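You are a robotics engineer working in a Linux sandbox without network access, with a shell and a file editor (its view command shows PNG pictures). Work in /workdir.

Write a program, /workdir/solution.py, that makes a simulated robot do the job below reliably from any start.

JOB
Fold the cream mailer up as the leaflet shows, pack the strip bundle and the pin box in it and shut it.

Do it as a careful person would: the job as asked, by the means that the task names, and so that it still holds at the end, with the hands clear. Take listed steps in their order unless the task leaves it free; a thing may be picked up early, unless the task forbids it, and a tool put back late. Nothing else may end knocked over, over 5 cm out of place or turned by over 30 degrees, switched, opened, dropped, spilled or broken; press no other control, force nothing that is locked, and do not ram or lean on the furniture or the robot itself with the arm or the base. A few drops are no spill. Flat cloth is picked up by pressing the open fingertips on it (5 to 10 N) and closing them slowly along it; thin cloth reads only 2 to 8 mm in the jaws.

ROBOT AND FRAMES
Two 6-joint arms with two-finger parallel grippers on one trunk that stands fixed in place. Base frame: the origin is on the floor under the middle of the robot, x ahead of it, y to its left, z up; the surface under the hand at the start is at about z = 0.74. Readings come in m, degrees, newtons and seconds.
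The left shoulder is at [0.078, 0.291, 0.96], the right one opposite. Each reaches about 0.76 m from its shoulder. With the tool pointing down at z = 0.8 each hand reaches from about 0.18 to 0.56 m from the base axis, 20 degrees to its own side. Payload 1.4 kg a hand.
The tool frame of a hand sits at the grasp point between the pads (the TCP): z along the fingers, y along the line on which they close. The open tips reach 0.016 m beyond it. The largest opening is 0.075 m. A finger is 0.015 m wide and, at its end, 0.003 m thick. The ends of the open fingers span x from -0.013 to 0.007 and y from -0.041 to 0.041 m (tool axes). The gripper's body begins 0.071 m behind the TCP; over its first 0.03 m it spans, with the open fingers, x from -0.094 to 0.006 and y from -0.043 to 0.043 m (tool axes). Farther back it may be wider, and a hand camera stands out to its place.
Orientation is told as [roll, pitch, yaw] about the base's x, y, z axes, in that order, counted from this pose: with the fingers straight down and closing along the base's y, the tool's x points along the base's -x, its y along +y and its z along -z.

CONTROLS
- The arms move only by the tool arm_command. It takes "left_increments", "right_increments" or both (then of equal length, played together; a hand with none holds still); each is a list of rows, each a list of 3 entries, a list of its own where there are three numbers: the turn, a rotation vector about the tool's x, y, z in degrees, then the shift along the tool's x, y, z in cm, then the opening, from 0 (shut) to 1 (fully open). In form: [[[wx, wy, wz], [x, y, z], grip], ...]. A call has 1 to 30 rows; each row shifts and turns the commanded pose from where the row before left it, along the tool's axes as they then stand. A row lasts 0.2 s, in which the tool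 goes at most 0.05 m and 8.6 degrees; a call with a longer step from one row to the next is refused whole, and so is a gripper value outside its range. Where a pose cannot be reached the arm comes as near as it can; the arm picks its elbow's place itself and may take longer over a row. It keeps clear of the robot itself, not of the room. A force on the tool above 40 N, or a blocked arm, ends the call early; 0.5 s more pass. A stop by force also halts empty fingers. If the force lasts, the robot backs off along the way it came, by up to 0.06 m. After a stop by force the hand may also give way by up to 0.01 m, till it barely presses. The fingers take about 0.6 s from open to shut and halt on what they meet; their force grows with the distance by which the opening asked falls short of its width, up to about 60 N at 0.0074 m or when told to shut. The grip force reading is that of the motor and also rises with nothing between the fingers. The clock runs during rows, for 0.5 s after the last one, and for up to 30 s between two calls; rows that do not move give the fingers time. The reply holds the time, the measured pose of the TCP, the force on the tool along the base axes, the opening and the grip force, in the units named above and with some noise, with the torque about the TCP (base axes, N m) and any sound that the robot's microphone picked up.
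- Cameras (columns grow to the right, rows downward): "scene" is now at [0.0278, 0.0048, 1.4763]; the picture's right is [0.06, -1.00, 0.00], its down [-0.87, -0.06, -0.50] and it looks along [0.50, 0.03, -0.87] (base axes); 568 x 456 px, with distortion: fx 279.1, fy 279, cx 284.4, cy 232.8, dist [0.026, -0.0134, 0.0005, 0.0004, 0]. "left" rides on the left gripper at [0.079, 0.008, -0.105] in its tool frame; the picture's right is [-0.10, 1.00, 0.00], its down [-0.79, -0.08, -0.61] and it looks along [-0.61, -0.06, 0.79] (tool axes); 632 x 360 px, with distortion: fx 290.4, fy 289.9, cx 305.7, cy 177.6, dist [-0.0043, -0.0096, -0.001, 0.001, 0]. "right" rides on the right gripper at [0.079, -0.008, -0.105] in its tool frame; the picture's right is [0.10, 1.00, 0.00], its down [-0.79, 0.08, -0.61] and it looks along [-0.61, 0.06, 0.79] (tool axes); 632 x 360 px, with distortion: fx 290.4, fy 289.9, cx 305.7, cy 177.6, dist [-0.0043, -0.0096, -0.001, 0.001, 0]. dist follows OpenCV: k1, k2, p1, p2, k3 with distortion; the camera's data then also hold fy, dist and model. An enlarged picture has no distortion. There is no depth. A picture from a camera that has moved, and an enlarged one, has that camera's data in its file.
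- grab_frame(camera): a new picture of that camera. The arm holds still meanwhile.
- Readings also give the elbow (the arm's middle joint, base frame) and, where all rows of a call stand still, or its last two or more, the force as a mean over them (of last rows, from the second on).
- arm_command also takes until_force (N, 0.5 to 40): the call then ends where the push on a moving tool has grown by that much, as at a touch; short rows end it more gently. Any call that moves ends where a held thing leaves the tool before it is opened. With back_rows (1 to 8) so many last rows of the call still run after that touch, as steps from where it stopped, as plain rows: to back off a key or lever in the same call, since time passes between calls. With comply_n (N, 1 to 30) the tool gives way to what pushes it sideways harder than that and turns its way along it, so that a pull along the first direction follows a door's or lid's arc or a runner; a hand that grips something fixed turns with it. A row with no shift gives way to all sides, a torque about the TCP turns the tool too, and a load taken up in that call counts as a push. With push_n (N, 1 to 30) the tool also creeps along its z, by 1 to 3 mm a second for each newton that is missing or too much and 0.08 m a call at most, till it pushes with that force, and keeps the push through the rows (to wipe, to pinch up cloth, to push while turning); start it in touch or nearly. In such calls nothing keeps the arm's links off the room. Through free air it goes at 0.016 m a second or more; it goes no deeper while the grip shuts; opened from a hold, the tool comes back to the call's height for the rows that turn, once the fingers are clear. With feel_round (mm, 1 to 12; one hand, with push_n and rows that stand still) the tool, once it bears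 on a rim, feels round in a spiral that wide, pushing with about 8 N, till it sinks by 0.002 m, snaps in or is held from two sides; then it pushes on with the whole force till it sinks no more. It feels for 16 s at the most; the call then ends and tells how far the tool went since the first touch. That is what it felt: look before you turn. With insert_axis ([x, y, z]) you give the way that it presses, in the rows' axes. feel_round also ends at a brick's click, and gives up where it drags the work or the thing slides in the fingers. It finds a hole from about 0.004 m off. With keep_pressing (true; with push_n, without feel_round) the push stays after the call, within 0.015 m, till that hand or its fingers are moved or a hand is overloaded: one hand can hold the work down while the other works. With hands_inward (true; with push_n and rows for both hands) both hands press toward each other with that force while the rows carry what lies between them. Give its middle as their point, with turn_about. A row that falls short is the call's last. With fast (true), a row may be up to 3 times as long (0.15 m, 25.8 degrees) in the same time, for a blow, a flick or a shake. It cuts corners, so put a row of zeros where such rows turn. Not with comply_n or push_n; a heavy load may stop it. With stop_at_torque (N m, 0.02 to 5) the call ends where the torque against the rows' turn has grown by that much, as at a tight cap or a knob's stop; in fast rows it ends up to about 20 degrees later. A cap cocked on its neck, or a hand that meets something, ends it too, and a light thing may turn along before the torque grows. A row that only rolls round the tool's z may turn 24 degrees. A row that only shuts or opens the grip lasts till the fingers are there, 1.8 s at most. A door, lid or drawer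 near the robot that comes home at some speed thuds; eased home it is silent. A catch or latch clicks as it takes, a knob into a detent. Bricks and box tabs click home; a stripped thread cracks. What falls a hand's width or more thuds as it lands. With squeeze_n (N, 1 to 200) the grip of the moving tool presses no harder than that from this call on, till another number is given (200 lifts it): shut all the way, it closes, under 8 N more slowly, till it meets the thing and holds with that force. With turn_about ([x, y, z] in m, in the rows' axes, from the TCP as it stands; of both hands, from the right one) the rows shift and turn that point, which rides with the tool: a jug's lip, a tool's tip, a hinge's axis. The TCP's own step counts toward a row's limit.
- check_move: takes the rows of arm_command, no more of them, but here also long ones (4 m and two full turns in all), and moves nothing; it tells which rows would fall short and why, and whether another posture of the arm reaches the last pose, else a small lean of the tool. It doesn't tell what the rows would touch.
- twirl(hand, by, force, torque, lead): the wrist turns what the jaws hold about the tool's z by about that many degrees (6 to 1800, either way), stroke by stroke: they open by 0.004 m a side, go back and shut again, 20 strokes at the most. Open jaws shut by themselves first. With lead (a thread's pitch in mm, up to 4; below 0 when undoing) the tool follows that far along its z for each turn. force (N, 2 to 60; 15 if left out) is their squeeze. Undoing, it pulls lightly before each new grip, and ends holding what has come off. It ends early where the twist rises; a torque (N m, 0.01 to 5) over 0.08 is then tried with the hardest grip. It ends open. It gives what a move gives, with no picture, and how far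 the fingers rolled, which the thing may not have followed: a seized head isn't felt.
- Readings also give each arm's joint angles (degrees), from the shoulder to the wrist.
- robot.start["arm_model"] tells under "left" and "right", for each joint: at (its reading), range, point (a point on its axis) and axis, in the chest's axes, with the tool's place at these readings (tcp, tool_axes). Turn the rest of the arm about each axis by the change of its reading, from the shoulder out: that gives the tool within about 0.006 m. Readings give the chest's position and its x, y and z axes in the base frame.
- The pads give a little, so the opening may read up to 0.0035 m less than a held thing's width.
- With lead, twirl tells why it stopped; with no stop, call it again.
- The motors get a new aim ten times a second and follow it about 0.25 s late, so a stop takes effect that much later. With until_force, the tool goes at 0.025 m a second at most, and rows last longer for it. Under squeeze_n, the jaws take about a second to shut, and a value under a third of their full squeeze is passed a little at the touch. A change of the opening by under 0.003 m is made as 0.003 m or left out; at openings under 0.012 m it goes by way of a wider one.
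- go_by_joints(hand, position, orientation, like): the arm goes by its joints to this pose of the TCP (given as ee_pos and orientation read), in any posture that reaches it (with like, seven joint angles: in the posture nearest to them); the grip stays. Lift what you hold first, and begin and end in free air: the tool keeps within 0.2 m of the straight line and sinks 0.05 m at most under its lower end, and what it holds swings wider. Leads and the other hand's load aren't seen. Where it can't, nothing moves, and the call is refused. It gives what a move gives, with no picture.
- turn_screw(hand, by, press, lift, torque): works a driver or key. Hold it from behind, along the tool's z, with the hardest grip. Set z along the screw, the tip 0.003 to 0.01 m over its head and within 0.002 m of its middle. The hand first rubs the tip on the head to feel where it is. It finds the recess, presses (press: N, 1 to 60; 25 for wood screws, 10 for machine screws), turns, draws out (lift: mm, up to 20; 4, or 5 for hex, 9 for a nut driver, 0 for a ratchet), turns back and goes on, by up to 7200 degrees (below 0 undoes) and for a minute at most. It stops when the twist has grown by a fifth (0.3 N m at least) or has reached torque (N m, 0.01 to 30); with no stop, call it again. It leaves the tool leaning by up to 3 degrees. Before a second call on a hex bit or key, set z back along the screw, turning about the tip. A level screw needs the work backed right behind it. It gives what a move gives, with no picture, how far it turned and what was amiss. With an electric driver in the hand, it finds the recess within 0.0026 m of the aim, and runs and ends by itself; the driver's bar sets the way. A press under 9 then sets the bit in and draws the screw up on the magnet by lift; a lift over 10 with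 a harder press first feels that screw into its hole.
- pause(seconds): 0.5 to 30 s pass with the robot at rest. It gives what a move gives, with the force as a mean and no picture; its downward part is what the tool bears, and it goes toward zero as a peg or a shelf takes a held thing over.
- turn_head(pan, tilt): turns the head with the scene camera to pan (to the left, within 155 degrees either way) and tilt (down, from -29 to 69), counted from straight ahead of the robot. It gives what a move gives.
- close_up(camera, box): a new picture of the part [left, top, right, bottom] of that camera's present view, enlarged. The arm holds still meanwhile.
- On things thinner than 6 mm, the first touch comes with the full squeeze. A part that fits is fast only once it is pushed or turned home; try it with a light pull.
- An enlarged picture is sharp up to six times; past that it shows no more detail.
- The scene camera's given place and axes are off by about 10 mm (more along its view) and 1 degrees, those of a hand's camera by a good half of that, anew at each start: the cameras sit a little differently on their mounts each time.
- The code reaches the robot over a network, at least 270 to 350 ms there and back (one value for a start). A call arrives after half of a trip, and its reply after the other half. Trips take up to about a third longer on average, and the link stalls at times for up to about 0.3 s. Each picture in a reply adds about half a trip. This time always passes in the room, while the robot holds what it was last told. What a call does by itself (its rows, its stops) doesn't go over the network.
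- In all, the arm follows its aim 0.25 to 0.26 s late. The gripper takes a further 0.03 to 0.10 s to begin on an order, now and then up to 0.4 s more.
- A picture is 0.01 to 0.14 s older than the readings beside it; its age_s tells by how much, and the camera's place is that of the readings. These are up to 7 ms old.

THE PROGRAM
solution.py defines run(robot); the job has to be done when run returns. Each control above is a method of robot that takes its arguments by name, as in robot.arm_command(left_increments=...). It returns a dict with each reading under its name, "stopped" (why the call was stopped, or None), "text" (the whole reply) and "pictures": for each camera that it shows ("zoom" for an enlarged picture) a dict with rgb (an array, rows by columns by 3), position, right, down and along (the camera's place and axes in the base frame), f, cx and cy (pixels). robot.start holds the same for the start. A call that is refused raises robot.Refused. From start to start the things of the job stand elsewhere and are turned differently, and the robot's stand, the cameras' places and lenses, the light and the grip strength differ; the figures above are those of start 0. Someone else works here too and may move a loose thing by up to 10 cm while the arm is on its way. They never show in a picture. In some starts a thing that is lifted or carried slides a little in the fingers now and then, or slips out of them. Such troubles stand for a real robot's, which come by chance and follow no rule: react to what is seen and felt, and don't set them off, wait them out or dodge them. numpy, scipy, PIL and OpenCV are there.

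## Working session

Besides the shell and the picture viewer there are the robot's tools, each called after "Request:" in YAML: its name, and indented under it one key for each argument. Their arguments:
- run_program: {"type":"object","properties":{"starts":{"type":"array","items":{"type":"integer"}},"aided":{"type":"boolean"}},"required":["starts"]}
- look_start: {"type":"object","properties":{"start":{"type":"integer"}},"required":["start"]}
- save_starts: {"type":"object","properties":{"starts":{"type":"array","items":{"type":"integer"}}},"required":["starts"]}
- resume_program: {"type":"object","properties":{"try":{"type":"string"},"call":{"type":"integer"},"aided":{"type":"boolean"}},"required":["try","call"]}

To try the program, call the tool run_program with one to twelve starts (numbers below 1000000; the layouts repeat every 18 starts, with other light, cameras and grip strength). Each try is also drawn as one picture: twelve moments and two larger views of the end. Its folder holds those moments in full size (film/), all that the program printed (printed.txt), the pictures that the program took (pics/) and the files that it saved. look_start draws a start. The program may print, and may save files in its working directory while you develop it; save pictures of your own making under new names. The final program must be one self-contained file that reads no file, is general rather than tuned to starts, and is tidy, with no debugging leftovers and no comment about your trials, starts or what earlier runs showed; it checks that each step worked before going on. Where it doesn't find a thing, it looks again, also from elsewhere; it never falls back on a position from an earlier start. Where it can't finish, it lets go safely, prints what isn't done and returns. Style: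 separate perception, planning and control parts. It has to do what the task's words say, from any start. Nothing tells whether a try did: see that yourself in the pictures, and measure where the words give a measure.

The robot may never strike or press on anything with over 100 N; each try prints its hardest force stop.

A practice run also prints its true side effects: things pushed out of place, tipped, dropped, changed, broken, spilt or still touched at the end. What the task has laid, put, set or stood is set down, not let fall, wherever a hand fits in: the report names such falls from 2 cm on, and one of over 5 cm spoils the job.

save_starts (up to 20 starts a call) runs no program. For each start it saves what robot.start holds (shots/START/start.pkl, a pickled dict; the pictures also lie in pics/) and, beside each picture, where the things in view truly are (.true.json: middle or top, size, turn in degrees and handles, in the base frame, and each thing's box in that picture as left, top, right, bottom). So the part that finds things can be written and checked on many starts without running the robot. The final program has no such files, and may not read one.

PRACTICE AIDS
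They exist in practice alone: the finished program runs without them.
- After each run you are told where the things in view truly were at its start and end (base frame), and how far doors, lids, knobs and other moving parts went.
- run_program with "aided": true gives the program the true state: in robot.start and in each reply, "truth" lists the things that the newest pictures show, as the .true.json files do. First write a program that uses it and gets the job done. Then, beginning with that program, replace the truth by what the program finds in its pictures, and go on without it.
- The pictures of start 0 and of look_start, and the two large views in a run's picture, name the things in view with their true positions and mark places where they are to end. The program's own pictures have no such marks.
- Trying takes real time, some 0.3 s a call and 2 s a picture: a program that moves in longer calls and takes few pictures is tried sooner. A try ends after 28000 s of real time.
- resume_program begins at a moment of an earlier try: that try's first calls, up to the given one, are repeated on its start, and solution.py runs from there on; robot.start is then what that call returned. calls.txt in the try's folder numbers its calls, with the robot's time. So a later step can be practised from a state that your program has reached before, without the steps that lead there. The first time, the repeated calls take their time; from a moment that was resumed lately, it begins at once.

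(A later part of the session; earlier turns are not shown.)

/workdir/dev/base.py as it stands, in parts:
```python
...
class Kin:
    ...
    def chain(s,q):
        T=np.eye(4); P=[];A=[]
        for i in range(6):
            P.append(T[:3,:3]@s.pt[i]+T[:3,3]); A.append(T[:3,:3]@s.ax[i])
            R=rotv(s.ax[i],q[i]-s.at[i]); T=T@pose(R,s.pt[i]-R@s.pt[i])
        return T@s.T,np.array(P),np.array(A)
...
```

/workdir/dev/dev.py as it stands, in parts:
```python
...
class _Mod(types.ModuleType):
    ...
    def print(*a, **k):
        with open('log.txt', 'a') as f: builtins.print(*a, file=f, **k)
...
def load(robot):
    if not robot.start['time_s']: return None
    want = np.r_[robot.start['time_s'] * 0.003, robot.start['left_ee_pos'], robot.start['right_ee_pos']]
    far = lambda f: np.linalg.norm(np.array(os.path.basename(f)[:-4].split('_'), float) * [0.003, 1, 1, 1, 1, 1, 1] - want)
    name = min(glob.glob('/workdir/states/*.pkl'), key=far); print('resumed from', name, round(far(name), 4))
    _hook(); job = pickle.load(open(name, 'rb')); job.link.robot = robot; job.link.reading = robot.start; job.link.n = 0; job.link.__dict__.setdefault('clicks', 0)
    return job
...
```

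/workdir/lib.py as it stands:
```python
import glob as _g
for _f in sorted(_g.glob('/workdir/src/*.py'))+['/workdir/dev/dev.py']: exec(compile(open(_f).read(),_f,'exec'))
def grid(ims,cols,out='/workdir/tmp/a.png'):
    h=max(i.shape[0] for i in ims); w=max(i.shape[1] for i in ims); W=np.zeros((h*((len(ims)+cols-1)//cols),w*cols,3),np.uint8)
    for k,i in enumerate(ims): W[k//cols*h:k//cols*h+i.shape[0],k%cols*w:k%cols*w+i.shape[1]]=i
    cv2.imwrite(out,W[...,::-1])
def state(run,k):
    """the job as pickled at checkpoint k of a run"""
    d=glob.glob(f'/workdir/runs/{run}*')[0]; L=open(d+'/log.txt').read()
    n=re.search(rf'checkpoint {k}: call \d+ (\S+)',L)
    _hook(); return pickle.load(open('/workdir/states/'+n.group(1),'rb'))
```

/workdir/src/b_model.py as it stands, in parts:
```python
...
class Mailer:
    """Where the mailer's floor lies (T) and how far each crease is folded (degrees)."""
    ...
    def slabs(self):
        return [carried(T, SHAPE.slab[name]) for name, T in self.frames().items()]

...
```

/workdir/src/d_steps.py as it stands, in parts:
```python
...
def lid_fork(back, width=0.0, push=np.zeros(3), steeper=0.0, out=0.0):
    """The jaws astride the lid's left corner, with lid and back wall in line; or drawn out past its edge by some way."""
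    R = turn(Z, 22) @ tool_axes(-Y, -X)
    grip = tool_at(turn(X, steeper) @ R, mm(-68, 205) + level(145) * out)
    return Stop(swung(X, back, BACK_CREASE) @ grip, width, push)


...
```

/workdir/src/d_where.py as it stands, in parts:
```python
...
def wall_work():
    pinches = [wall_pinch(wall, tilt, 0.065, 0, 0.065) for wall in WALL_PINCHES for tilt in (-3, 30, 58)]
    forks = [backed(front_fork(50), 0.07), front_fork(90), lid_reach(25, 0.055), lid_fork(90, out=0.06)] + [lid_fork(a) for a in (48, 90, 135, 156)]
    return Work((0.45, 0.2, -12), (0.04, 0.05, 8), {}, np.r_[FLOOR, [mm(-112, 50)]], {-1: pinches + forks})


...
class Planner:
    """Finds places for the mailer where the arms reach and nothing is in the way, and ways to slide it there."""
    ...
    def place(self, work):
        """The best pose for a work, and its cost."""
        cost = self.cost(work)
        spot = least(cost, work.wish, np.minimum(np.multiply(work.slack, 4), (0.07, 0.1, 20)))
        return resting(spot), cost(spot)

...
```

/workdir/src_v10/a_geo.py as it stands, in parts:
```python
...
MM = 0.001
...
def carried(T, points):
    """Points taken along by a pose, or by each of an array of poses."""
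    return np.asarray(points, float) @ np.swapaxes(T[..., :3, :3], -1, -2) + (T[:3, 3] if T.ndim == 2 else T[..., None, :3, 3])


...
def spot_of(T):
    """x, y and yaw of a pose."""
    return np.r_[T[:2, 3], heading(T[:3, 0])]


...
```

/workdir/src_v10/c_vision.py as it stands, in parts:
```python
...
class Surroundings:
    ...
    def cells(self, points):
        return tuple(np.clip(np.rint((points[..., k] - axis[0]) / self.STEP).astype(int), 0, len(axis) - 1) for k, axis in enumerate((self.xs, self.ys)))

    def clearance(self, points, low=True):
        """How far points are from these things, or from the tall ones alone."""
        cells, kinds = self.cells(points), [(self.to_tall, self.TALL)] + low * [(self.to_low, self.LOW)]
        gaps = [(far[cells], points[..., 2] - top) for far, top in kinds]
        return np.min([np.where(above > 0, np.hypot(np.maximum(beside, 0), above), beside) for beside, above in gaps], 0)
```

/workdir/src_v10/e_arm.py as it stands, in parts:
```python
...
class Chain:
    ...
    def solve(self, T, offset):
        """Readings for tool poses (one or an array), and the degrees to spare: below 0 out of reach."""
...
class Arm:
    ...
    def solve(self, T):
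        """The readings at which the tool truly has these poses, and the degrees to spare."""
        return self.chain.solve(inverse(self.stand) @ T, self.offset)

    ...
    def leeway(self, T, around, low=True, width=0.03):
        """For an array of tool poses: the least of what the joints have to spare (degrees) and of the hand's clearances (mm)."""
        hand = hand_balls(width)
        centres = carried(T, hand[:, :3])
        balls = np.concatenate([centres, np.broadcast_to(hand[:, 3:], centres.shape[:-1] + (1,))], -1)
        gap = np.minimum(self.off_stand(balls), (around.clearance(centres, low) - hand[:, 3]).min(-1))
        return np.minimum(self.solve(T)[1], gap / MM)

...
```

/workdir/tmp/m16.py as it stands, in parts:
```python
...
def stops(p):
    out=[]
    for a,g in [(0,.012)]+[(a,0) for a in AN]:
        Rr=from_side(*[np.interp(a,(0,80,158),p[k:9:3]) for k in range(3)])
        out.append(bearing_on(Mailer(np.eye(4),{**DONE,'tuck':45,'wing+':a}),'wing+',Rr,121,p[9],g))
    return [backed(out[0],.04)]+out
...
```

```bash
cd /workdir; cat > tmp/marg.py <<'E'
from lib import *
import sys,lib
Planner.place=lib._place
R=pickle.load(open('tmp/real.pkl','rb')); ims=[]
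for k in (0,4,10,16,15,17):
    h,S,T,its=R[k]; P=Planner(h,S); w=wall_work(); G,c=P.place(w); a=h[-1]
    Ts=G@np.array([s.T for s in w.stops[-1]])
    cloud=carried(G,np.vstack(Mailer(np.eye(4)).slabs()))
    print(k,spot_of(G),round(c),'clear %.0f'%(S.clearance(cloud).min()/MM),'reach',a.solve(Ts)[1].round().astype(int),'lee',a.leeway(Ts,S).round().astype(int))
    print('    q',a.solve(Ts[-1])[0].round(), [ (b,round(float(a.solve(G@lid_fork(b).T)[1]))) for b in range(48,157,12)])
    im=np.dstack([(S.to_tall<0)*255,(S.to_low<0)*255,S.marks*120]).astype(np.uint8); im[S.cells(cloud)]=255; im[int((S.front-.1)/.004)]=(0,200,200)
    ims.append(cv2.resize(im[:170,80:330][::-1,::-1],None,fx=1.7,fy=1.7,interpolation=0))
print(a.chain.limits.tolist()); grid(ims,3)
E
python3 tmp/marg.py
```

```text
0 [0.38 0.21 4.11] 350 clear 12 reach [ 50  55  31  36  47  22  19  39  34  36  41  41  18 -10] lee [ 50  55  31 -10  -5  -1  -8  13 -11 -10  33  33  18 -10]
    q [ 55.  69.  67.  98. 141.  69.] [(48, 41), (60, 43), (72, 39), (84, 40), (96, 44), (108, 42), (120, 33), (132, 21), (144, 7), (156, -10)]
4 [0.38 0.22 3.67] 319 clear 12 reach [50 58 31 38 48 23 21 40 33 37 40 43 19 -9] lee [ 50  58  31  -5   0   3  -4  17 -10 -10  34  35  19  -9]
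    q [ 54.  69.  68.  97. 142.  67.] [(48, 40), (60, 46), (72, 42), (84, 42), (96, 45), (108, 43), (120, 34), (132, 23), (144, 8), (156, -9)]
10 [ 0.4   0.28 -3.87] 42 clear 4 reach [51 52 34 50 46 32 42 35 12 39 19 49 38 19] lee [51 52 34 37 32 28  3 35  4 32 19 49 26 17]
    q [ 48.  53.  98.  69. 152.  54.] [(48, 19), (60, 32), (72, 41), (84, 48), (96, 47), (108, 46), (120, 48), (132, 41), (144, 32), (156, 19)]
16 [ 0.4   0.19 -3.92] 335 clear -4 reach [47 60 31 45 51 23 24 43 32 40 39 47 23 -7] lee [25 55 31 25 20 16 -8 28 -8 14 32 47 23 -7]
    q [ 57.  68.  67.  95. 145.  65.] [(48, 39), (60, 47), (72, 47), (84, 46), (96, 49), (108, 45), (120, 38), (132, 26), (144, 12), (156, -7)]
15 [ 0.39  0.23 -1.73] 266 clear 8 reach [50 58 30 43 46 31 30 37 25 38 31 45 29  2] lee [50 58 30 15 13 11 -8 24 -8 -2 31 45 27  2]
    q [ 52.  61.  82.  86. 145.  62.] [(48, 31), (60, 41), (72, 47), (84, 45), (96, 45), (108, 47), (120, 41), (132, 32), (144, 19), (156, 2)]
17 [  0.45   0.21 -11.29] 0 clear 12 reach [47 51 32 59 58 33 43 47 20 45 26 54 39 18] lee [10 34 32 59 58 33 19 47 20 45 26 54 39 18]
    q [ 52.  59.  83.  70. 153.  45.] [(48, 26), (60, 38), (72, 47), (84, 52), (96, 55), (108, 55), (120, 53), (132, 41), (144, 32), (156, 18)]
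[[-148.0, 173.0], [-88.0, 118.0], [2.0, 175.0], [-88.0, 88.0], [2.0, 178.0], [-118.0, 118.0]]
```

View /workdir/tmp/a.png

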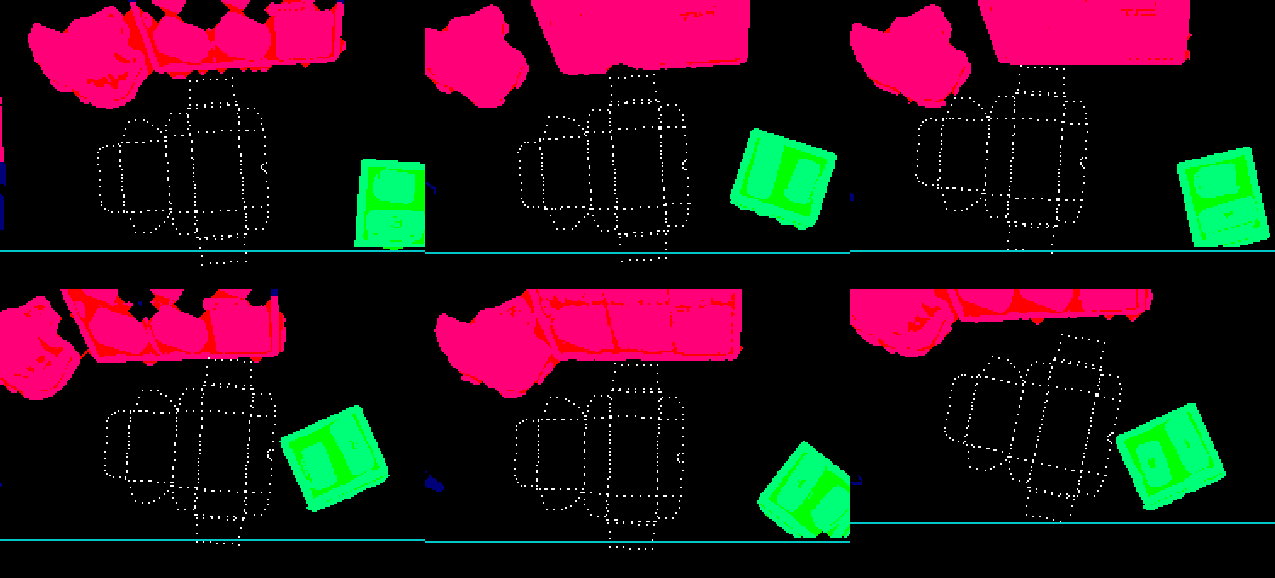

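```bash
cd /workdir; grep -h "out of reach" runs/077_*/log.txt | cut -c1-260 | sed 's/^ *# [0-9]* //' | cut -c1-20,70-230 | sort | uniq -c | sort -rn | head -8; grep -v '^== ch' runs/077_start17/log.txt | awk '/^--- 7/{p=1} p' | head -14 | sed 's/ miss \[[^]]*\] \[[^]]*\]//; s/ g [0-9.]*//; s/wing.=[-0-9]* //g; s/top-=1 //; s/ear_b-=[-0-9]* //' | cut -c1-170;  grep "look.*ear" runs/077_start17/log.txt | head -4 | cut -c1-120
```

```text
--- 7 roll the right wall  t=333
143 r stand_ba F [ 4.3  4.  -4.5] w 0.0 front=90 back=85 ear_b+=90 outer-=1 | [0.34, 0.35, 0.741] -80.0 t0
146  look r 389/420 249/307 moved 5 err [-0.  -2.3  1.9]  | 
147 l shovel   F [ 0.2 -3.5  1.6] w 0.0022 front=90 back=84 ear_f+=96 outer-=3 top-=4 inner-=2 | [0.347, 0.355, 0.76] -75.0 t8
148 r shovel   F [-3.7 -4.1  4.2] w 0.004 front=90 back=84 ear_f+=96 outer-=3 top-=4 inner-=2 | [0.347, 0.355, 0.76] -75.0 t8
     place [0.377, 0.224, -79.844] 2 strain 0
152 r roll_sid F [-6.8 -8.6 12.9] w 0.0223 front=88 back=82 ear_f+=98 ear_b+=92 outer+=91 top+=74 inner+=26 outer-=1 | [0.403, 0.229, 0.743] -78.0 t1
   # 153 stopped in row 5 (right hand): the held thing left the tool; the commanded pose is now the measured one
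154 r <lambda> F [-2.7 -0.2 18.6] w 0.0 front=88 back=88 lid=4 ear_f+=98 ear_b+=117 outer+=91 top+=66 inner+=46 | [0.405, 0.229, 0.743] -78.0 t1
roll the right wall: the right hand does not hold the side wall
TROUBLE the right hand does not hold the side wall ['attempt:1903', 'roll_side:1742', 'seat_side:1753', 'gripped:1528']
     front=88 back=88 lid=4 ear_f+=98 ear_b+=117 outer+=91 top+=66 inner+=46 | [0.405, 0.229, 0.743] -78.0 t1 [0.0022, 0.0]
162  look - 381/587 moved 10 err [ -0.5 -11.3  -1.2] outer+=52(nan) front=65(57) back=76(80) ear_b+=85(nan) ear_f+=92(nan) | 
165  look l 384/468 129/185 moved 13 err [-0.4  1.2 -0.9] front=57(57) | inner+=24(32)
127  look r 342/368 75/88 moved 8 err [-0.2 -0.7  2.2] ear_b+=-4(-7) back=81(81) | 
132  look r 344/364 157/184 moved 6 err [-0.1  0.2  4.1] ear_b+=90(90) back=71(71) | 
135  look r 293/310 227/261 moved 3 err [ 0.1 -0.5  5.4] ear_f+=-0(0) front=89(90) | 
140  look r 381/400 220/302 moved 2 err [ 0.2 -1.5  3.5] ear_f+=97(96) front=90(90) | 
```

```bash
cd /workdir; ls; ls src dev tmp | head -150; wc src/*
```

```text
__pycache__
brief.sh
ck.sh
dev
last.sh
lib.py
mk.sh
pics
runs
shots
solution.py
src
src_v10
src_v7
src_v8
src_v9
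start0
states
states_old
sub.py
tmp
tools.py
dev:
base.py
cal0.py
dev.py
e1.py
e10.py
e11.py
e12.py
e13.py
e14.py
e15.py
e16.py
e17.py
e18.py
e19.py
e2.py
e20.py
e21.py
e22.py
e23.py
e24.py
e25.py
e26.py
e27.py
e28.py
e3.py
e4.py
e5.py
e6.py
e7.py
e8.py
e9.py
model.py
s0.py
s1.py
vision.py
x1.py
x2.py

src:
a_geo.py
b_model.py
c_vision.py
d_plan.py
d_steps.py
d_where.py
e_arm.py
f_eyes.py
g_job.py

tmp:
a.png
ar.pkl
b.png
c1.py
cal.py
cal2.py
cal3.py
calres.pkl
d0.txt
d1.txt
dry.py
e.py
e_arm_new.py
ed.py
end.py
fing.py
fing2.py
fitflat.py
g.py
ikmap.py
lay.py
lk.py
m1.py
m10.py
m11.py
m12.py
m13.py
m14.py
m15.py
m16.py
m17.py
m2.py
m3.py
m4.py
m5.py
m6.py
m7.py
m8.py
m9.py
marg.py
mkar.py
o1
o1.txt
opt.py
pk.py
pl.py
pl2.py
q.py
r.py
real.pkl
real.py
rt.py
scene.py
sheet0.png
sheet1.png
sheet2.png
shut.py
stiff.py
t1.py
top.py
top2.py
wp.py
  157   605  4396 src/a_geo.py
  139   910  6443 src/b_model.py
  362  2755 19807 src/c_vision.py
  110   720  5338 src/d_plan.py
  196  1622 10243 src/d_steps.py
  153  1097  8576 src/d_where.py
  239  1506 13049 src/e_arm.py
   92   646  5621 src/f_eyes.py
  485  2682 25549 src/g_job.py
 1933 12543 99022 total
```

```bash
cd /workdir; cat src/a_geo.py src/b_model.py src/d_plan.py
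```

```text
import functools
import itertools
import math
import re
from collections import namedtuple

import cv2
import numpy as np
from scipy import ndimage
from scipy.optimize import least_squares
from scipy.sparse import csr_matrix
from scipy.sparse.csgraph import shortest_path
from scipy.spatial import cKDTree
from scipy.spatial.distance import cdist
from scipy.spatial.transform import Rotation

MM = 0.001
X, Y, Z = np.eye(3)


class Trouble(Exception):
    """A step cannot be carried on as planned."""


# ================================================================ geometry

def mm(x, y, z=0.0):
    return np.array([x, y, z]) * MM


def unit(v):
    v = np.asarray(v, float)
    return v / np.linalg.norm(v)


def turn(axis, degrees):
    x, y, z = unit(axis)
    K = np.array([[0, -z, y], [z, 0, -x], [-y, x, 0]])
    a = np.radians(degrees)[..., None, None]
    return np.eye(3) + np.sin(a) * K + (1 - np.cos(a)) * (K @ K)


def turn_vector(R):
    return Rotation.from_matrix(R).as_rotvec()


def angle_between(A, B):
    return math.degrees(np.linalg.norm(turn_vector(A[:3, :3].T @ B[:3, :3])))


def wrapped(degrees):
    return (degrees + 180) % 360 - 180


def pose(R, p):
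    T = np.zeros(np.shape(R)[:-2] + (4, 4))
    T[..., :3, :3], T[..., :3, 3], T[..., 3, 3] = R, p, 1
    return T


def inverse(T):
    return pose(T[:3, :3].T, -T[:3, :3].T @ T[:3, 3])


def carried(T, points):
    """Points taken along by a pose, or by each of an array of poses."""
    return np.asarray(points, float) @ np.swapaxes(T[..., :3, :3], -1, -2) + (T[:3, 3] if T.ndim == 2 else T[..., None, :3, 3])


def shifted(T, by):
    return pose(T[:3, :3], T[:3, 3] + by)


def swung(axis, degrees, about):
    R = turn(axis, degrees)
    return pose(R, about - R @ about)


def between(A, B, share):
    R = A[:3, :3] @ Rotation.from_rotvec(share * turn_vector(A[:3, :3].T @ B[:3, :3])).as_matrix()
    return pose(R, A[:3, 3] + share * (B[:3, 3] - A[:3, 3]))


def twist(d, about):
    """The motion made of a small turn d[:3] about a point and a shift d[3:]."""
    R = Rotation.from_rotvec(d[:3]).as_matrix()
    return pose(R, about - R @ about + d[3:])


def untwist(A, B, about):
    """The turn about a point and the shift that take pose B to pose A."""
    D = A @ inverse(B)
    return np.r_[turn_vector(D[:3, :3]), carried(D, about) - about]


def spread(degrees, millimetres):
    """Standard deviations of a pose: three turns, three shifts."""
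    return np.r_[np.radians(np.broadcast_to(degrees, 3)), MM * np.broadcast_to(millimetres, 3)]


def heading(v):
    return math.degrees(math.atan2(v[1], v[0]))


def level(degrees):
    return turn(Z, degrees)[:, 0]


def in_polygon(xy, loop):
    a, b = loop[None], np.roll(loop, -1, 0)[None]
    x, y = xy[:, :1], xy[:, 1:2]
    spans = (a[..., 1] > y) != (b[..., 1] > y)
    cross = a[..., 0] + (y - a[..., 1]) * (b[..., 0] - a[..., 0]) / (b[..., 1] - a[..., 1] + 1e-12)
    return np.sum(spans & (x < cross), 1) % 2 == 1


def along_sides(loop, step):
    return np.vstack([np.linspace(a, b, math.ceil(np.linalg.norm(b - a) / step), endpoint=False) for a, b in zip(loop, np.roll(loop, -1, 0))])


def fill(loop, step):
    """Points all over a polygon and along its sides."""
    grid = lattice(*[np.arange(a + step / 2, b, step) for a, b in zip(loop.min(0), loop.max(0))]).reshape(-1, 2)
    return np.vstack([grid[in_polygon(grid, loop)], along_sides(loop, step)])


def lattice(*axes):
    return np.stack(np.meshgrid(*axes, indexing='ij'), -1)


def block(x, y, z):
    return lattice(x, y, z).reshape(-1, 3) * MM


def standing_at(x, y, yaw, z):
    return pose(turn(Z, yaw), np.stack(np.broadcast_arrays(x, y, z), -1))


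def spot_of(T):
    """x, y and yaw of a pose."""
    return np.r_[T[:2, 3], heading(T[:3, 0])]


def apart(A, B):
    """How far two poses are from each other, with a turn counted at 0.15 m from the middle."""
    return np.linalg.norm(A[:3, 3] - B[:3, 3]) + 0.15 * math.radians(angle_between(A, B))


def least(cost, start, scale, rounds=10, count=400):
    """Where a cost, given for many trials at once, is least: a random search that narrows down."""
    rng, best = np.random.default_rng(0), np.array(start, float)
    for k in range(rounds):
        trials = np.vstack([best, best + rng.normal(size=(count, len(best))) * scale * 0.73 ** k])
        best = trials[np.argmin(cost(trials))]
    return best


# ================================================================ the mailer
TABLE = 0.74
HALF = 0.0015   # half the board's thickness


def _arc(cx, cy, rx, ry, a0, a1, n):
    return [(cx + rx * math.cos(a), cy + ry * math.sin(a)) for a in np.radians(np.linspace(a0, a1, n))]


def _mirror(pts):
    return [(-x, y) for x, y in pts]


def _panels():
    """name -> (parent, hinge point, hinge axis, outline in mm, indices of outline edges that are creases)."""
    notch = _arc(0, -115, 11, 11, 180, 0, 7)
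    tuck = [(77.4, 225.3)] + _arc(53.4, 253.9, 24, 24, 0, 90, 5)
    out = {
        'floor': (None, (0, 0), (1, 0), [(-93.3, -56.5), (93.3, -56.5), (93.3, 56.5), (-93.3, 56.5)], (0, 1, 2, 3)),
        'front': ('floor', (0, -56.5), (-1, 0), [(-90, -56.5), (-90, -115)] + notch + [(90, -115), (90, -56.5)], (-1,)),
        'back': ('floor', (0, 56.5), (1, 0), [(90, 56.5), (90, 115.6), (-90, 115.6), (-90, 56.5)], (1, -1)),
        'lid': ('back', (0, 115.6), (1, 0), [(82, 115.6), (82, 225.3), (-82, 225.3), (-82, 115.6)], (0, 1, 2, 3)),
        'tuck': ('lid', (0, 225.3), (1, 0), tuck + _mirror(tuck)[::-1], (-1,)),
    }
    ear = [(89.8, 59.6), (138.2, 59.6), (142, 63.2), (142, 97.6), (117, 111.4), (89.8, 113.4)]
    side = {
        'ear_f': ('front', 89.8, [(x, -y) for x, y in ear], (-1,)),
        'ear_b': ('back', 89.8, ear, (-1,)),
        'outer': ('floor', 93.3, [(93.3, -58), (152.2, -58), (152.2, 58), (93.3, 58)], (1, 3)),
        'top': ('outer', 152.2, [(152.2, -53.8), (158.8, -53.5), (158.8, 53.5), (152.2, 53.8)], (1, 3)),
        'inner': ('top', 158.8, [(158.8, -53.5), (215.7, -50.8), (215.7, 50.8), (158.8, 53.5)], (-1,)),
        'wing': ('lid', 82, [(82, 117.6), (90, 119.4), (99.5, 123.8), (109.5, 132.4), (120, 144.7), (131.8, 165),
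                             (131.8, 201), (82, 218.7)], (-1,)),
    }
    for s, tag in ((1, '+'), (-1, '-')):
        for name, (parent, x, pts, creases) in side.items():
            parent += tag if parent in side else ''
            out[name + tag] = (parent, (s * x, 0), (0, -s), pts if s > 0 else _mirror(pts), creases)
    return out


PANELS = _panels()
NAMES = list(PANELS)
FOLDS = NAMES[1:]
ROLLED = {'ear_f': 90, 'ear_b': 90, 'outer': 90, 'top': 81, 'inner': 99}     # the creases of a finished side wall
LOCKED = {'front': 88, 'back': 88}                                           # the walls that it holds by their ears
SHUT = {'front': 89, 'back': 91, 'lid': 91, 'tuck': 88}


def sided(name, side):
    return name + '+-'[side < 0]


def spans(*names):
    """All the angles that some creases can have."""
    ends = {'front': (0, 95), 'back': (0, 100), 'lid': (-15, 95), 'tuck': (0, 120), 'ear_f': (-30, 130), 'ear_b': (-30, 130), 'outer': (0, 90), 'wing': (0, 115)}
    return {name: ends[name.rstrip('+-')] for name in names}


class Shape:
    """The panels in metres, with points along their cut edges and their creases that the pictures are matched to."""

    def __init__(self):
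        self.outline, self.hinge, self.sheet, self.slab, below, marks = {}, {}, {}, {}, {}, []
        for k, (name, (parent, at, axis, outline, creases)) in enumerate(PANELS.items()):
            loop = self.outline[name] = np.array(outline, float) * MM
            self.hinge[name] = (mm(*at), np.r_[axis, 0.0])
            self.sheet[name] = fill(loop, 0.008) @ np.eye(3)[:2]
            rim = along_sides(loop, 0.02) @ np.eye(3)[:2]
            self.slab[name] = np.r_[rim + HALF * Z, rim - HALF * Z]
            below[name] = below[parent] + [name] if parent else []
            after = np.roll(loop, -1, 0)
            sense = np.sign(np.sum(loop[:, 0] * after[:, 1] - loop[:, 1] * after[:, 0]))
            for i, (a, b) in enumerate(zip(loop, after)):
                count = max(1, round(np.linalg.norm(b - a) / 0.006))
                crease = i in np.mod(creases, len(loop))
                if not crease or (parent and i == len(loop) - 1):
                    outward = sense * unit([b[1] - a[1], a[0] - b[0], 0])
                    marks += [(np.r_[a + (j + 0.5) / count * (b - a), 0], outward, k, crease) for j in range(count)]
        self.points, self.normals, self.owners, self.creases = map(np.array, zip(*marks))
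        self.moved_by = np.array([[fold in below[name] for fold in FOLDS] for name in NAMES])


SHAPE = Shape()


class Mailer:
    """Where the mailer's floor lies (T) and how far each crease is folded (degrees)."""

    def __init__(self, T, angles=None):
        self.T = T.copy()
        self.angles = {name: 0.0 for name in FOLDS}
        self.angles.update(angles or {})

    def with_angles(self, changes):
        return Mailer(self.T, {**self.angles, **changes})

    def loose(self):
        """The creases that no finished side wall holds."""
        held = [sided(name, side) for side in (1, -1) if self.angles[sided('inner', side)] == ROLLED['inner'] for name in ROLLED]
        return [name for name in FOLDS if name not in held and not (held and name in LOCKED)]

    def frames(self):
        out = {'floor': self.T}
        for name in FOLDS:
            at, axis = SHAPE.hinge[name]
            R = turn(axis, self.angles[name])
            out[name] = out[PANELS[name][0]] @ pose(R, at - R @ at)
        return out

    def at(self, x, y, z=0.0, panel='floor'):
        """The place of a point given in mm on the flat blank, carried along by a panel."""
        T = self.T if panel == 'floor' else self.frames()[panel]
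        return carried(T, mm(x, y, z))

    def slabs(self):
        return [carried(T, SHAPE.slab[name]) for name, T in self.frames().items()]

    def cloud(self):
        return np.vstack([carried(T, SHAPE.sheet[name]) for name, T in self.frames().items()])


# The things to pack: length, width and height (mm).
ITEMS = {'strip bundle': (115, 38, 17), 'pin box': (75, 45, 17)}
ON_TRAY, ON_TABLE = TABLE + 0.016, TABLE + 0.0085    # the height of their middles


def lies_packed(mailer, name, T):
    """Whether an item lies on the mailer's floor and leaves room for the wings and the tuck flap."""
    length, width, _ = np.array(ITEMS[name]) / 2
    x, y, _ = carried(inverse(mailer.T) @ T, block((-length, length), (-width, width), (0,))).T / MM
    return np.abs(x).max() < 80 and y.min() > -53 and y.max() < 64


def springs_back_to(degrees):
    """The angle at which a crease comes to rest after it was held folded so far for a few seconds."""
    return max(0.0, 0.62 * degrees - 8)


# ================================================================ planning: stops and free ways
OPEN = 0.075

# One stop on a hand's way: tool pose, opening, and the force it is to exert at a point of the tool.
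Stop = namedtuple('Stop', 'T width push at', defaults=(np.zeros(3), TIP))


def line(a, b, step=0.02, degrees=6.0, least=1):
    """The stops from one stop (left out) to another."""
    count = math.ceil(max(least, np.linalg.norm(b.T[:3, 3] - a.T[:3, 3]) / step, angle_between(a.T, b.T) / degrees))
    shares = np.arange(1, count + 1) / count
    return [Stop(between(a.T, b.T, s), a.width + s * (b.width - a.width), a.push + s * (b.push - a.push), b.at) for s in shares]


def through(stops, step=0.02, degrees=6.0):
    """The stops along straight lines through some stops, the first left out."""
    return [stop for a, b in zip(stops, stops[1:]) for stop in line(a, b, step, degrees)]


def moved(stop, by):
    return stop._replace(T=shifted(stop.T, by), push=np.zeros(3))


def backed(stop, distance):
    """The stop drawn back along the fingers."""
    return moved(stop, -stop.T[:3, 2] * distance)


def placed(T, stops):
    """Stops given in a frame, in the base frame."""
    return [Stop(T @ stop.T, stop.width, T[:3, :3] @ stop.push, stop.at) for stop in stops]


def tool_axes(along, camera):
    """The tool's turn with the fingers along one direction and the camera's side toward another."""
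    z = unit(along)
    x = unit(camera - z * (camera @ z))
    return np.c_[x, np.cross(z, x), z]


def tool_at(R, place, point=TIP):
    """The tool pose that puts a point of the tool at a place."""
    return pose(R, place - R @ point)


def upright(toward):
    """The fingers straight down, with the camera's side toward a direction."""
    return tool_axes(-Z, toward * [1, 1, 0])


def hand_balls(width):
    """The gripper as balls (x, y, z, radius) in the tool frame."""
    half = width / 2 / MM
    rings = [(13, (-6, 3), 1.5, 4), (3, (-14, -6, 2), 2.5, 5), (-10, (-24, -12, 0), 4, 7), (-27, (-36, -19, -2), 8, 10),
             (-48, (-68, -47, -26, -6), 12, 14)]
    balls = [(x, side * (half + y), z, r) for z, xs, y, r in rings for x in xs for side in (1, -1)]
    balls += [(x, y * max(33, half + 10), -77, 19) for x in (-81, -56, -32, -7) for y in (-1, -0.33, 0.33, 1)]
    balls += [(-44, 0, z, 38) for z in (-115, -145, -175)] + [(85, 0, -115, 23), (52, 0, -123, 14), (22, 0, -123, 14)]
    return np.array(balls) * MM


class Room:
    """What an arm has to keep clear of: the mailer, its surroundings, the table, the other arm and the robot's own stand."""

    def __init__(self, mailer, around, other):
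        self.tree, self.around, self.other = cKDTree(mailer.cloud()), around, other.balls(other.wanted, other.width)[0]

    def gaps(self, arm, postures, width):
        balls = arm.balls(postures, width)
        centres, radii = balls[..., :3], balls[..., 3]
        to_other = (cdist(centres.reshape(-1, 3), self.other[:, :3]) - self.other[:, 3]).min(1).reshape(radii.shape)
        gaps = np.array([self.tree.query(centres, distance_upper_bound=0.12)[0] - HALF, self.around.clearance(centres),
                         centres[..., 2] - TABLE, to_other - 0.005]) - radii
        return np.minimum(gaps.min((0, 2)), arm.off_stand(balls[:, :-4]))

    def route(self, arm, goal, width):
        """Postures that lead to a goal posture with nothing touched on the way."""
        rng = np.random.default_rng(0)
        ends = [arm.wanted, goal]
        need = min(0.015, self.gaps(arm, np.array(ends), width).min() - 0.003)
        poses = []
        for T in arm.pose_at(np.array(ends)):
            down = upright(arm.base - T[:3, 3])
            poses += [shifted(T, Z * h - T[:3, 2] * back) for h, back in ((0.04, 0), (0.1, 0), (0.18, 0), (0, 0.05), (0.06, 0.08))]
            poses += [pose(R, np.r_[T[:2, 3], z]) for R in (down, between(T, pose(down, Z), 0.5)[:3, :3]) for z in (0.93, 1.03)]
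            poses += [twist(rng.normal(size=6) * spread(20, 60), T[:3, 3]) @ shifted(T, 0.1 * Z) for _ in range(15)]
        postures, spare = arm.solve(np.array(poses))
        postures = postures[spare > 3]
        nodes = np.vstack([ends, postures[self.gaps(arm, postures, width) > 0.015]]) if len(postures) else np.array(ends)
        tips = arm.pose_at(nodes)[:, :3, 3]
        steps = np.maximum(cdist(tips, tips) / 0.012, cdist(nodes, nodes, 'chebyshev') / 2.5)
        cost, clear = steps + 6, set()
        while True:
            lengths, before = shortest_path(cost, indices=0, return_predecessors=True)
            if np.isinf(lengths[1]):
                raise Trouble(f'no free way for the {arm.side} arm')
            way = [1]
            while way[0]:
                way.insert(0, before[way[0]])
            for a, b in set(zip(way, way[1:])) - clear:
                shares = np.linspace(0, 1, int(steps[a, b]) + 3)[:, None]
                near_end = np.minimum(np.where(a == 0, shares, 9), np.where(b == 1, 1 - shares, 9))[:, 0] * steps[a, b]
                if np.all(self.gaps(arm, nodes[a] + shares * (nodes[b] - nodes[a]), width) > np.minimum(0.015, need + 0.002 * near_end)):
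                    clear.add((a, b))
                else:
                    cost[a, b] = np.inf
            if set(zip(way, way[1:])) <= clear:
                return nodes[way[1:]]
```

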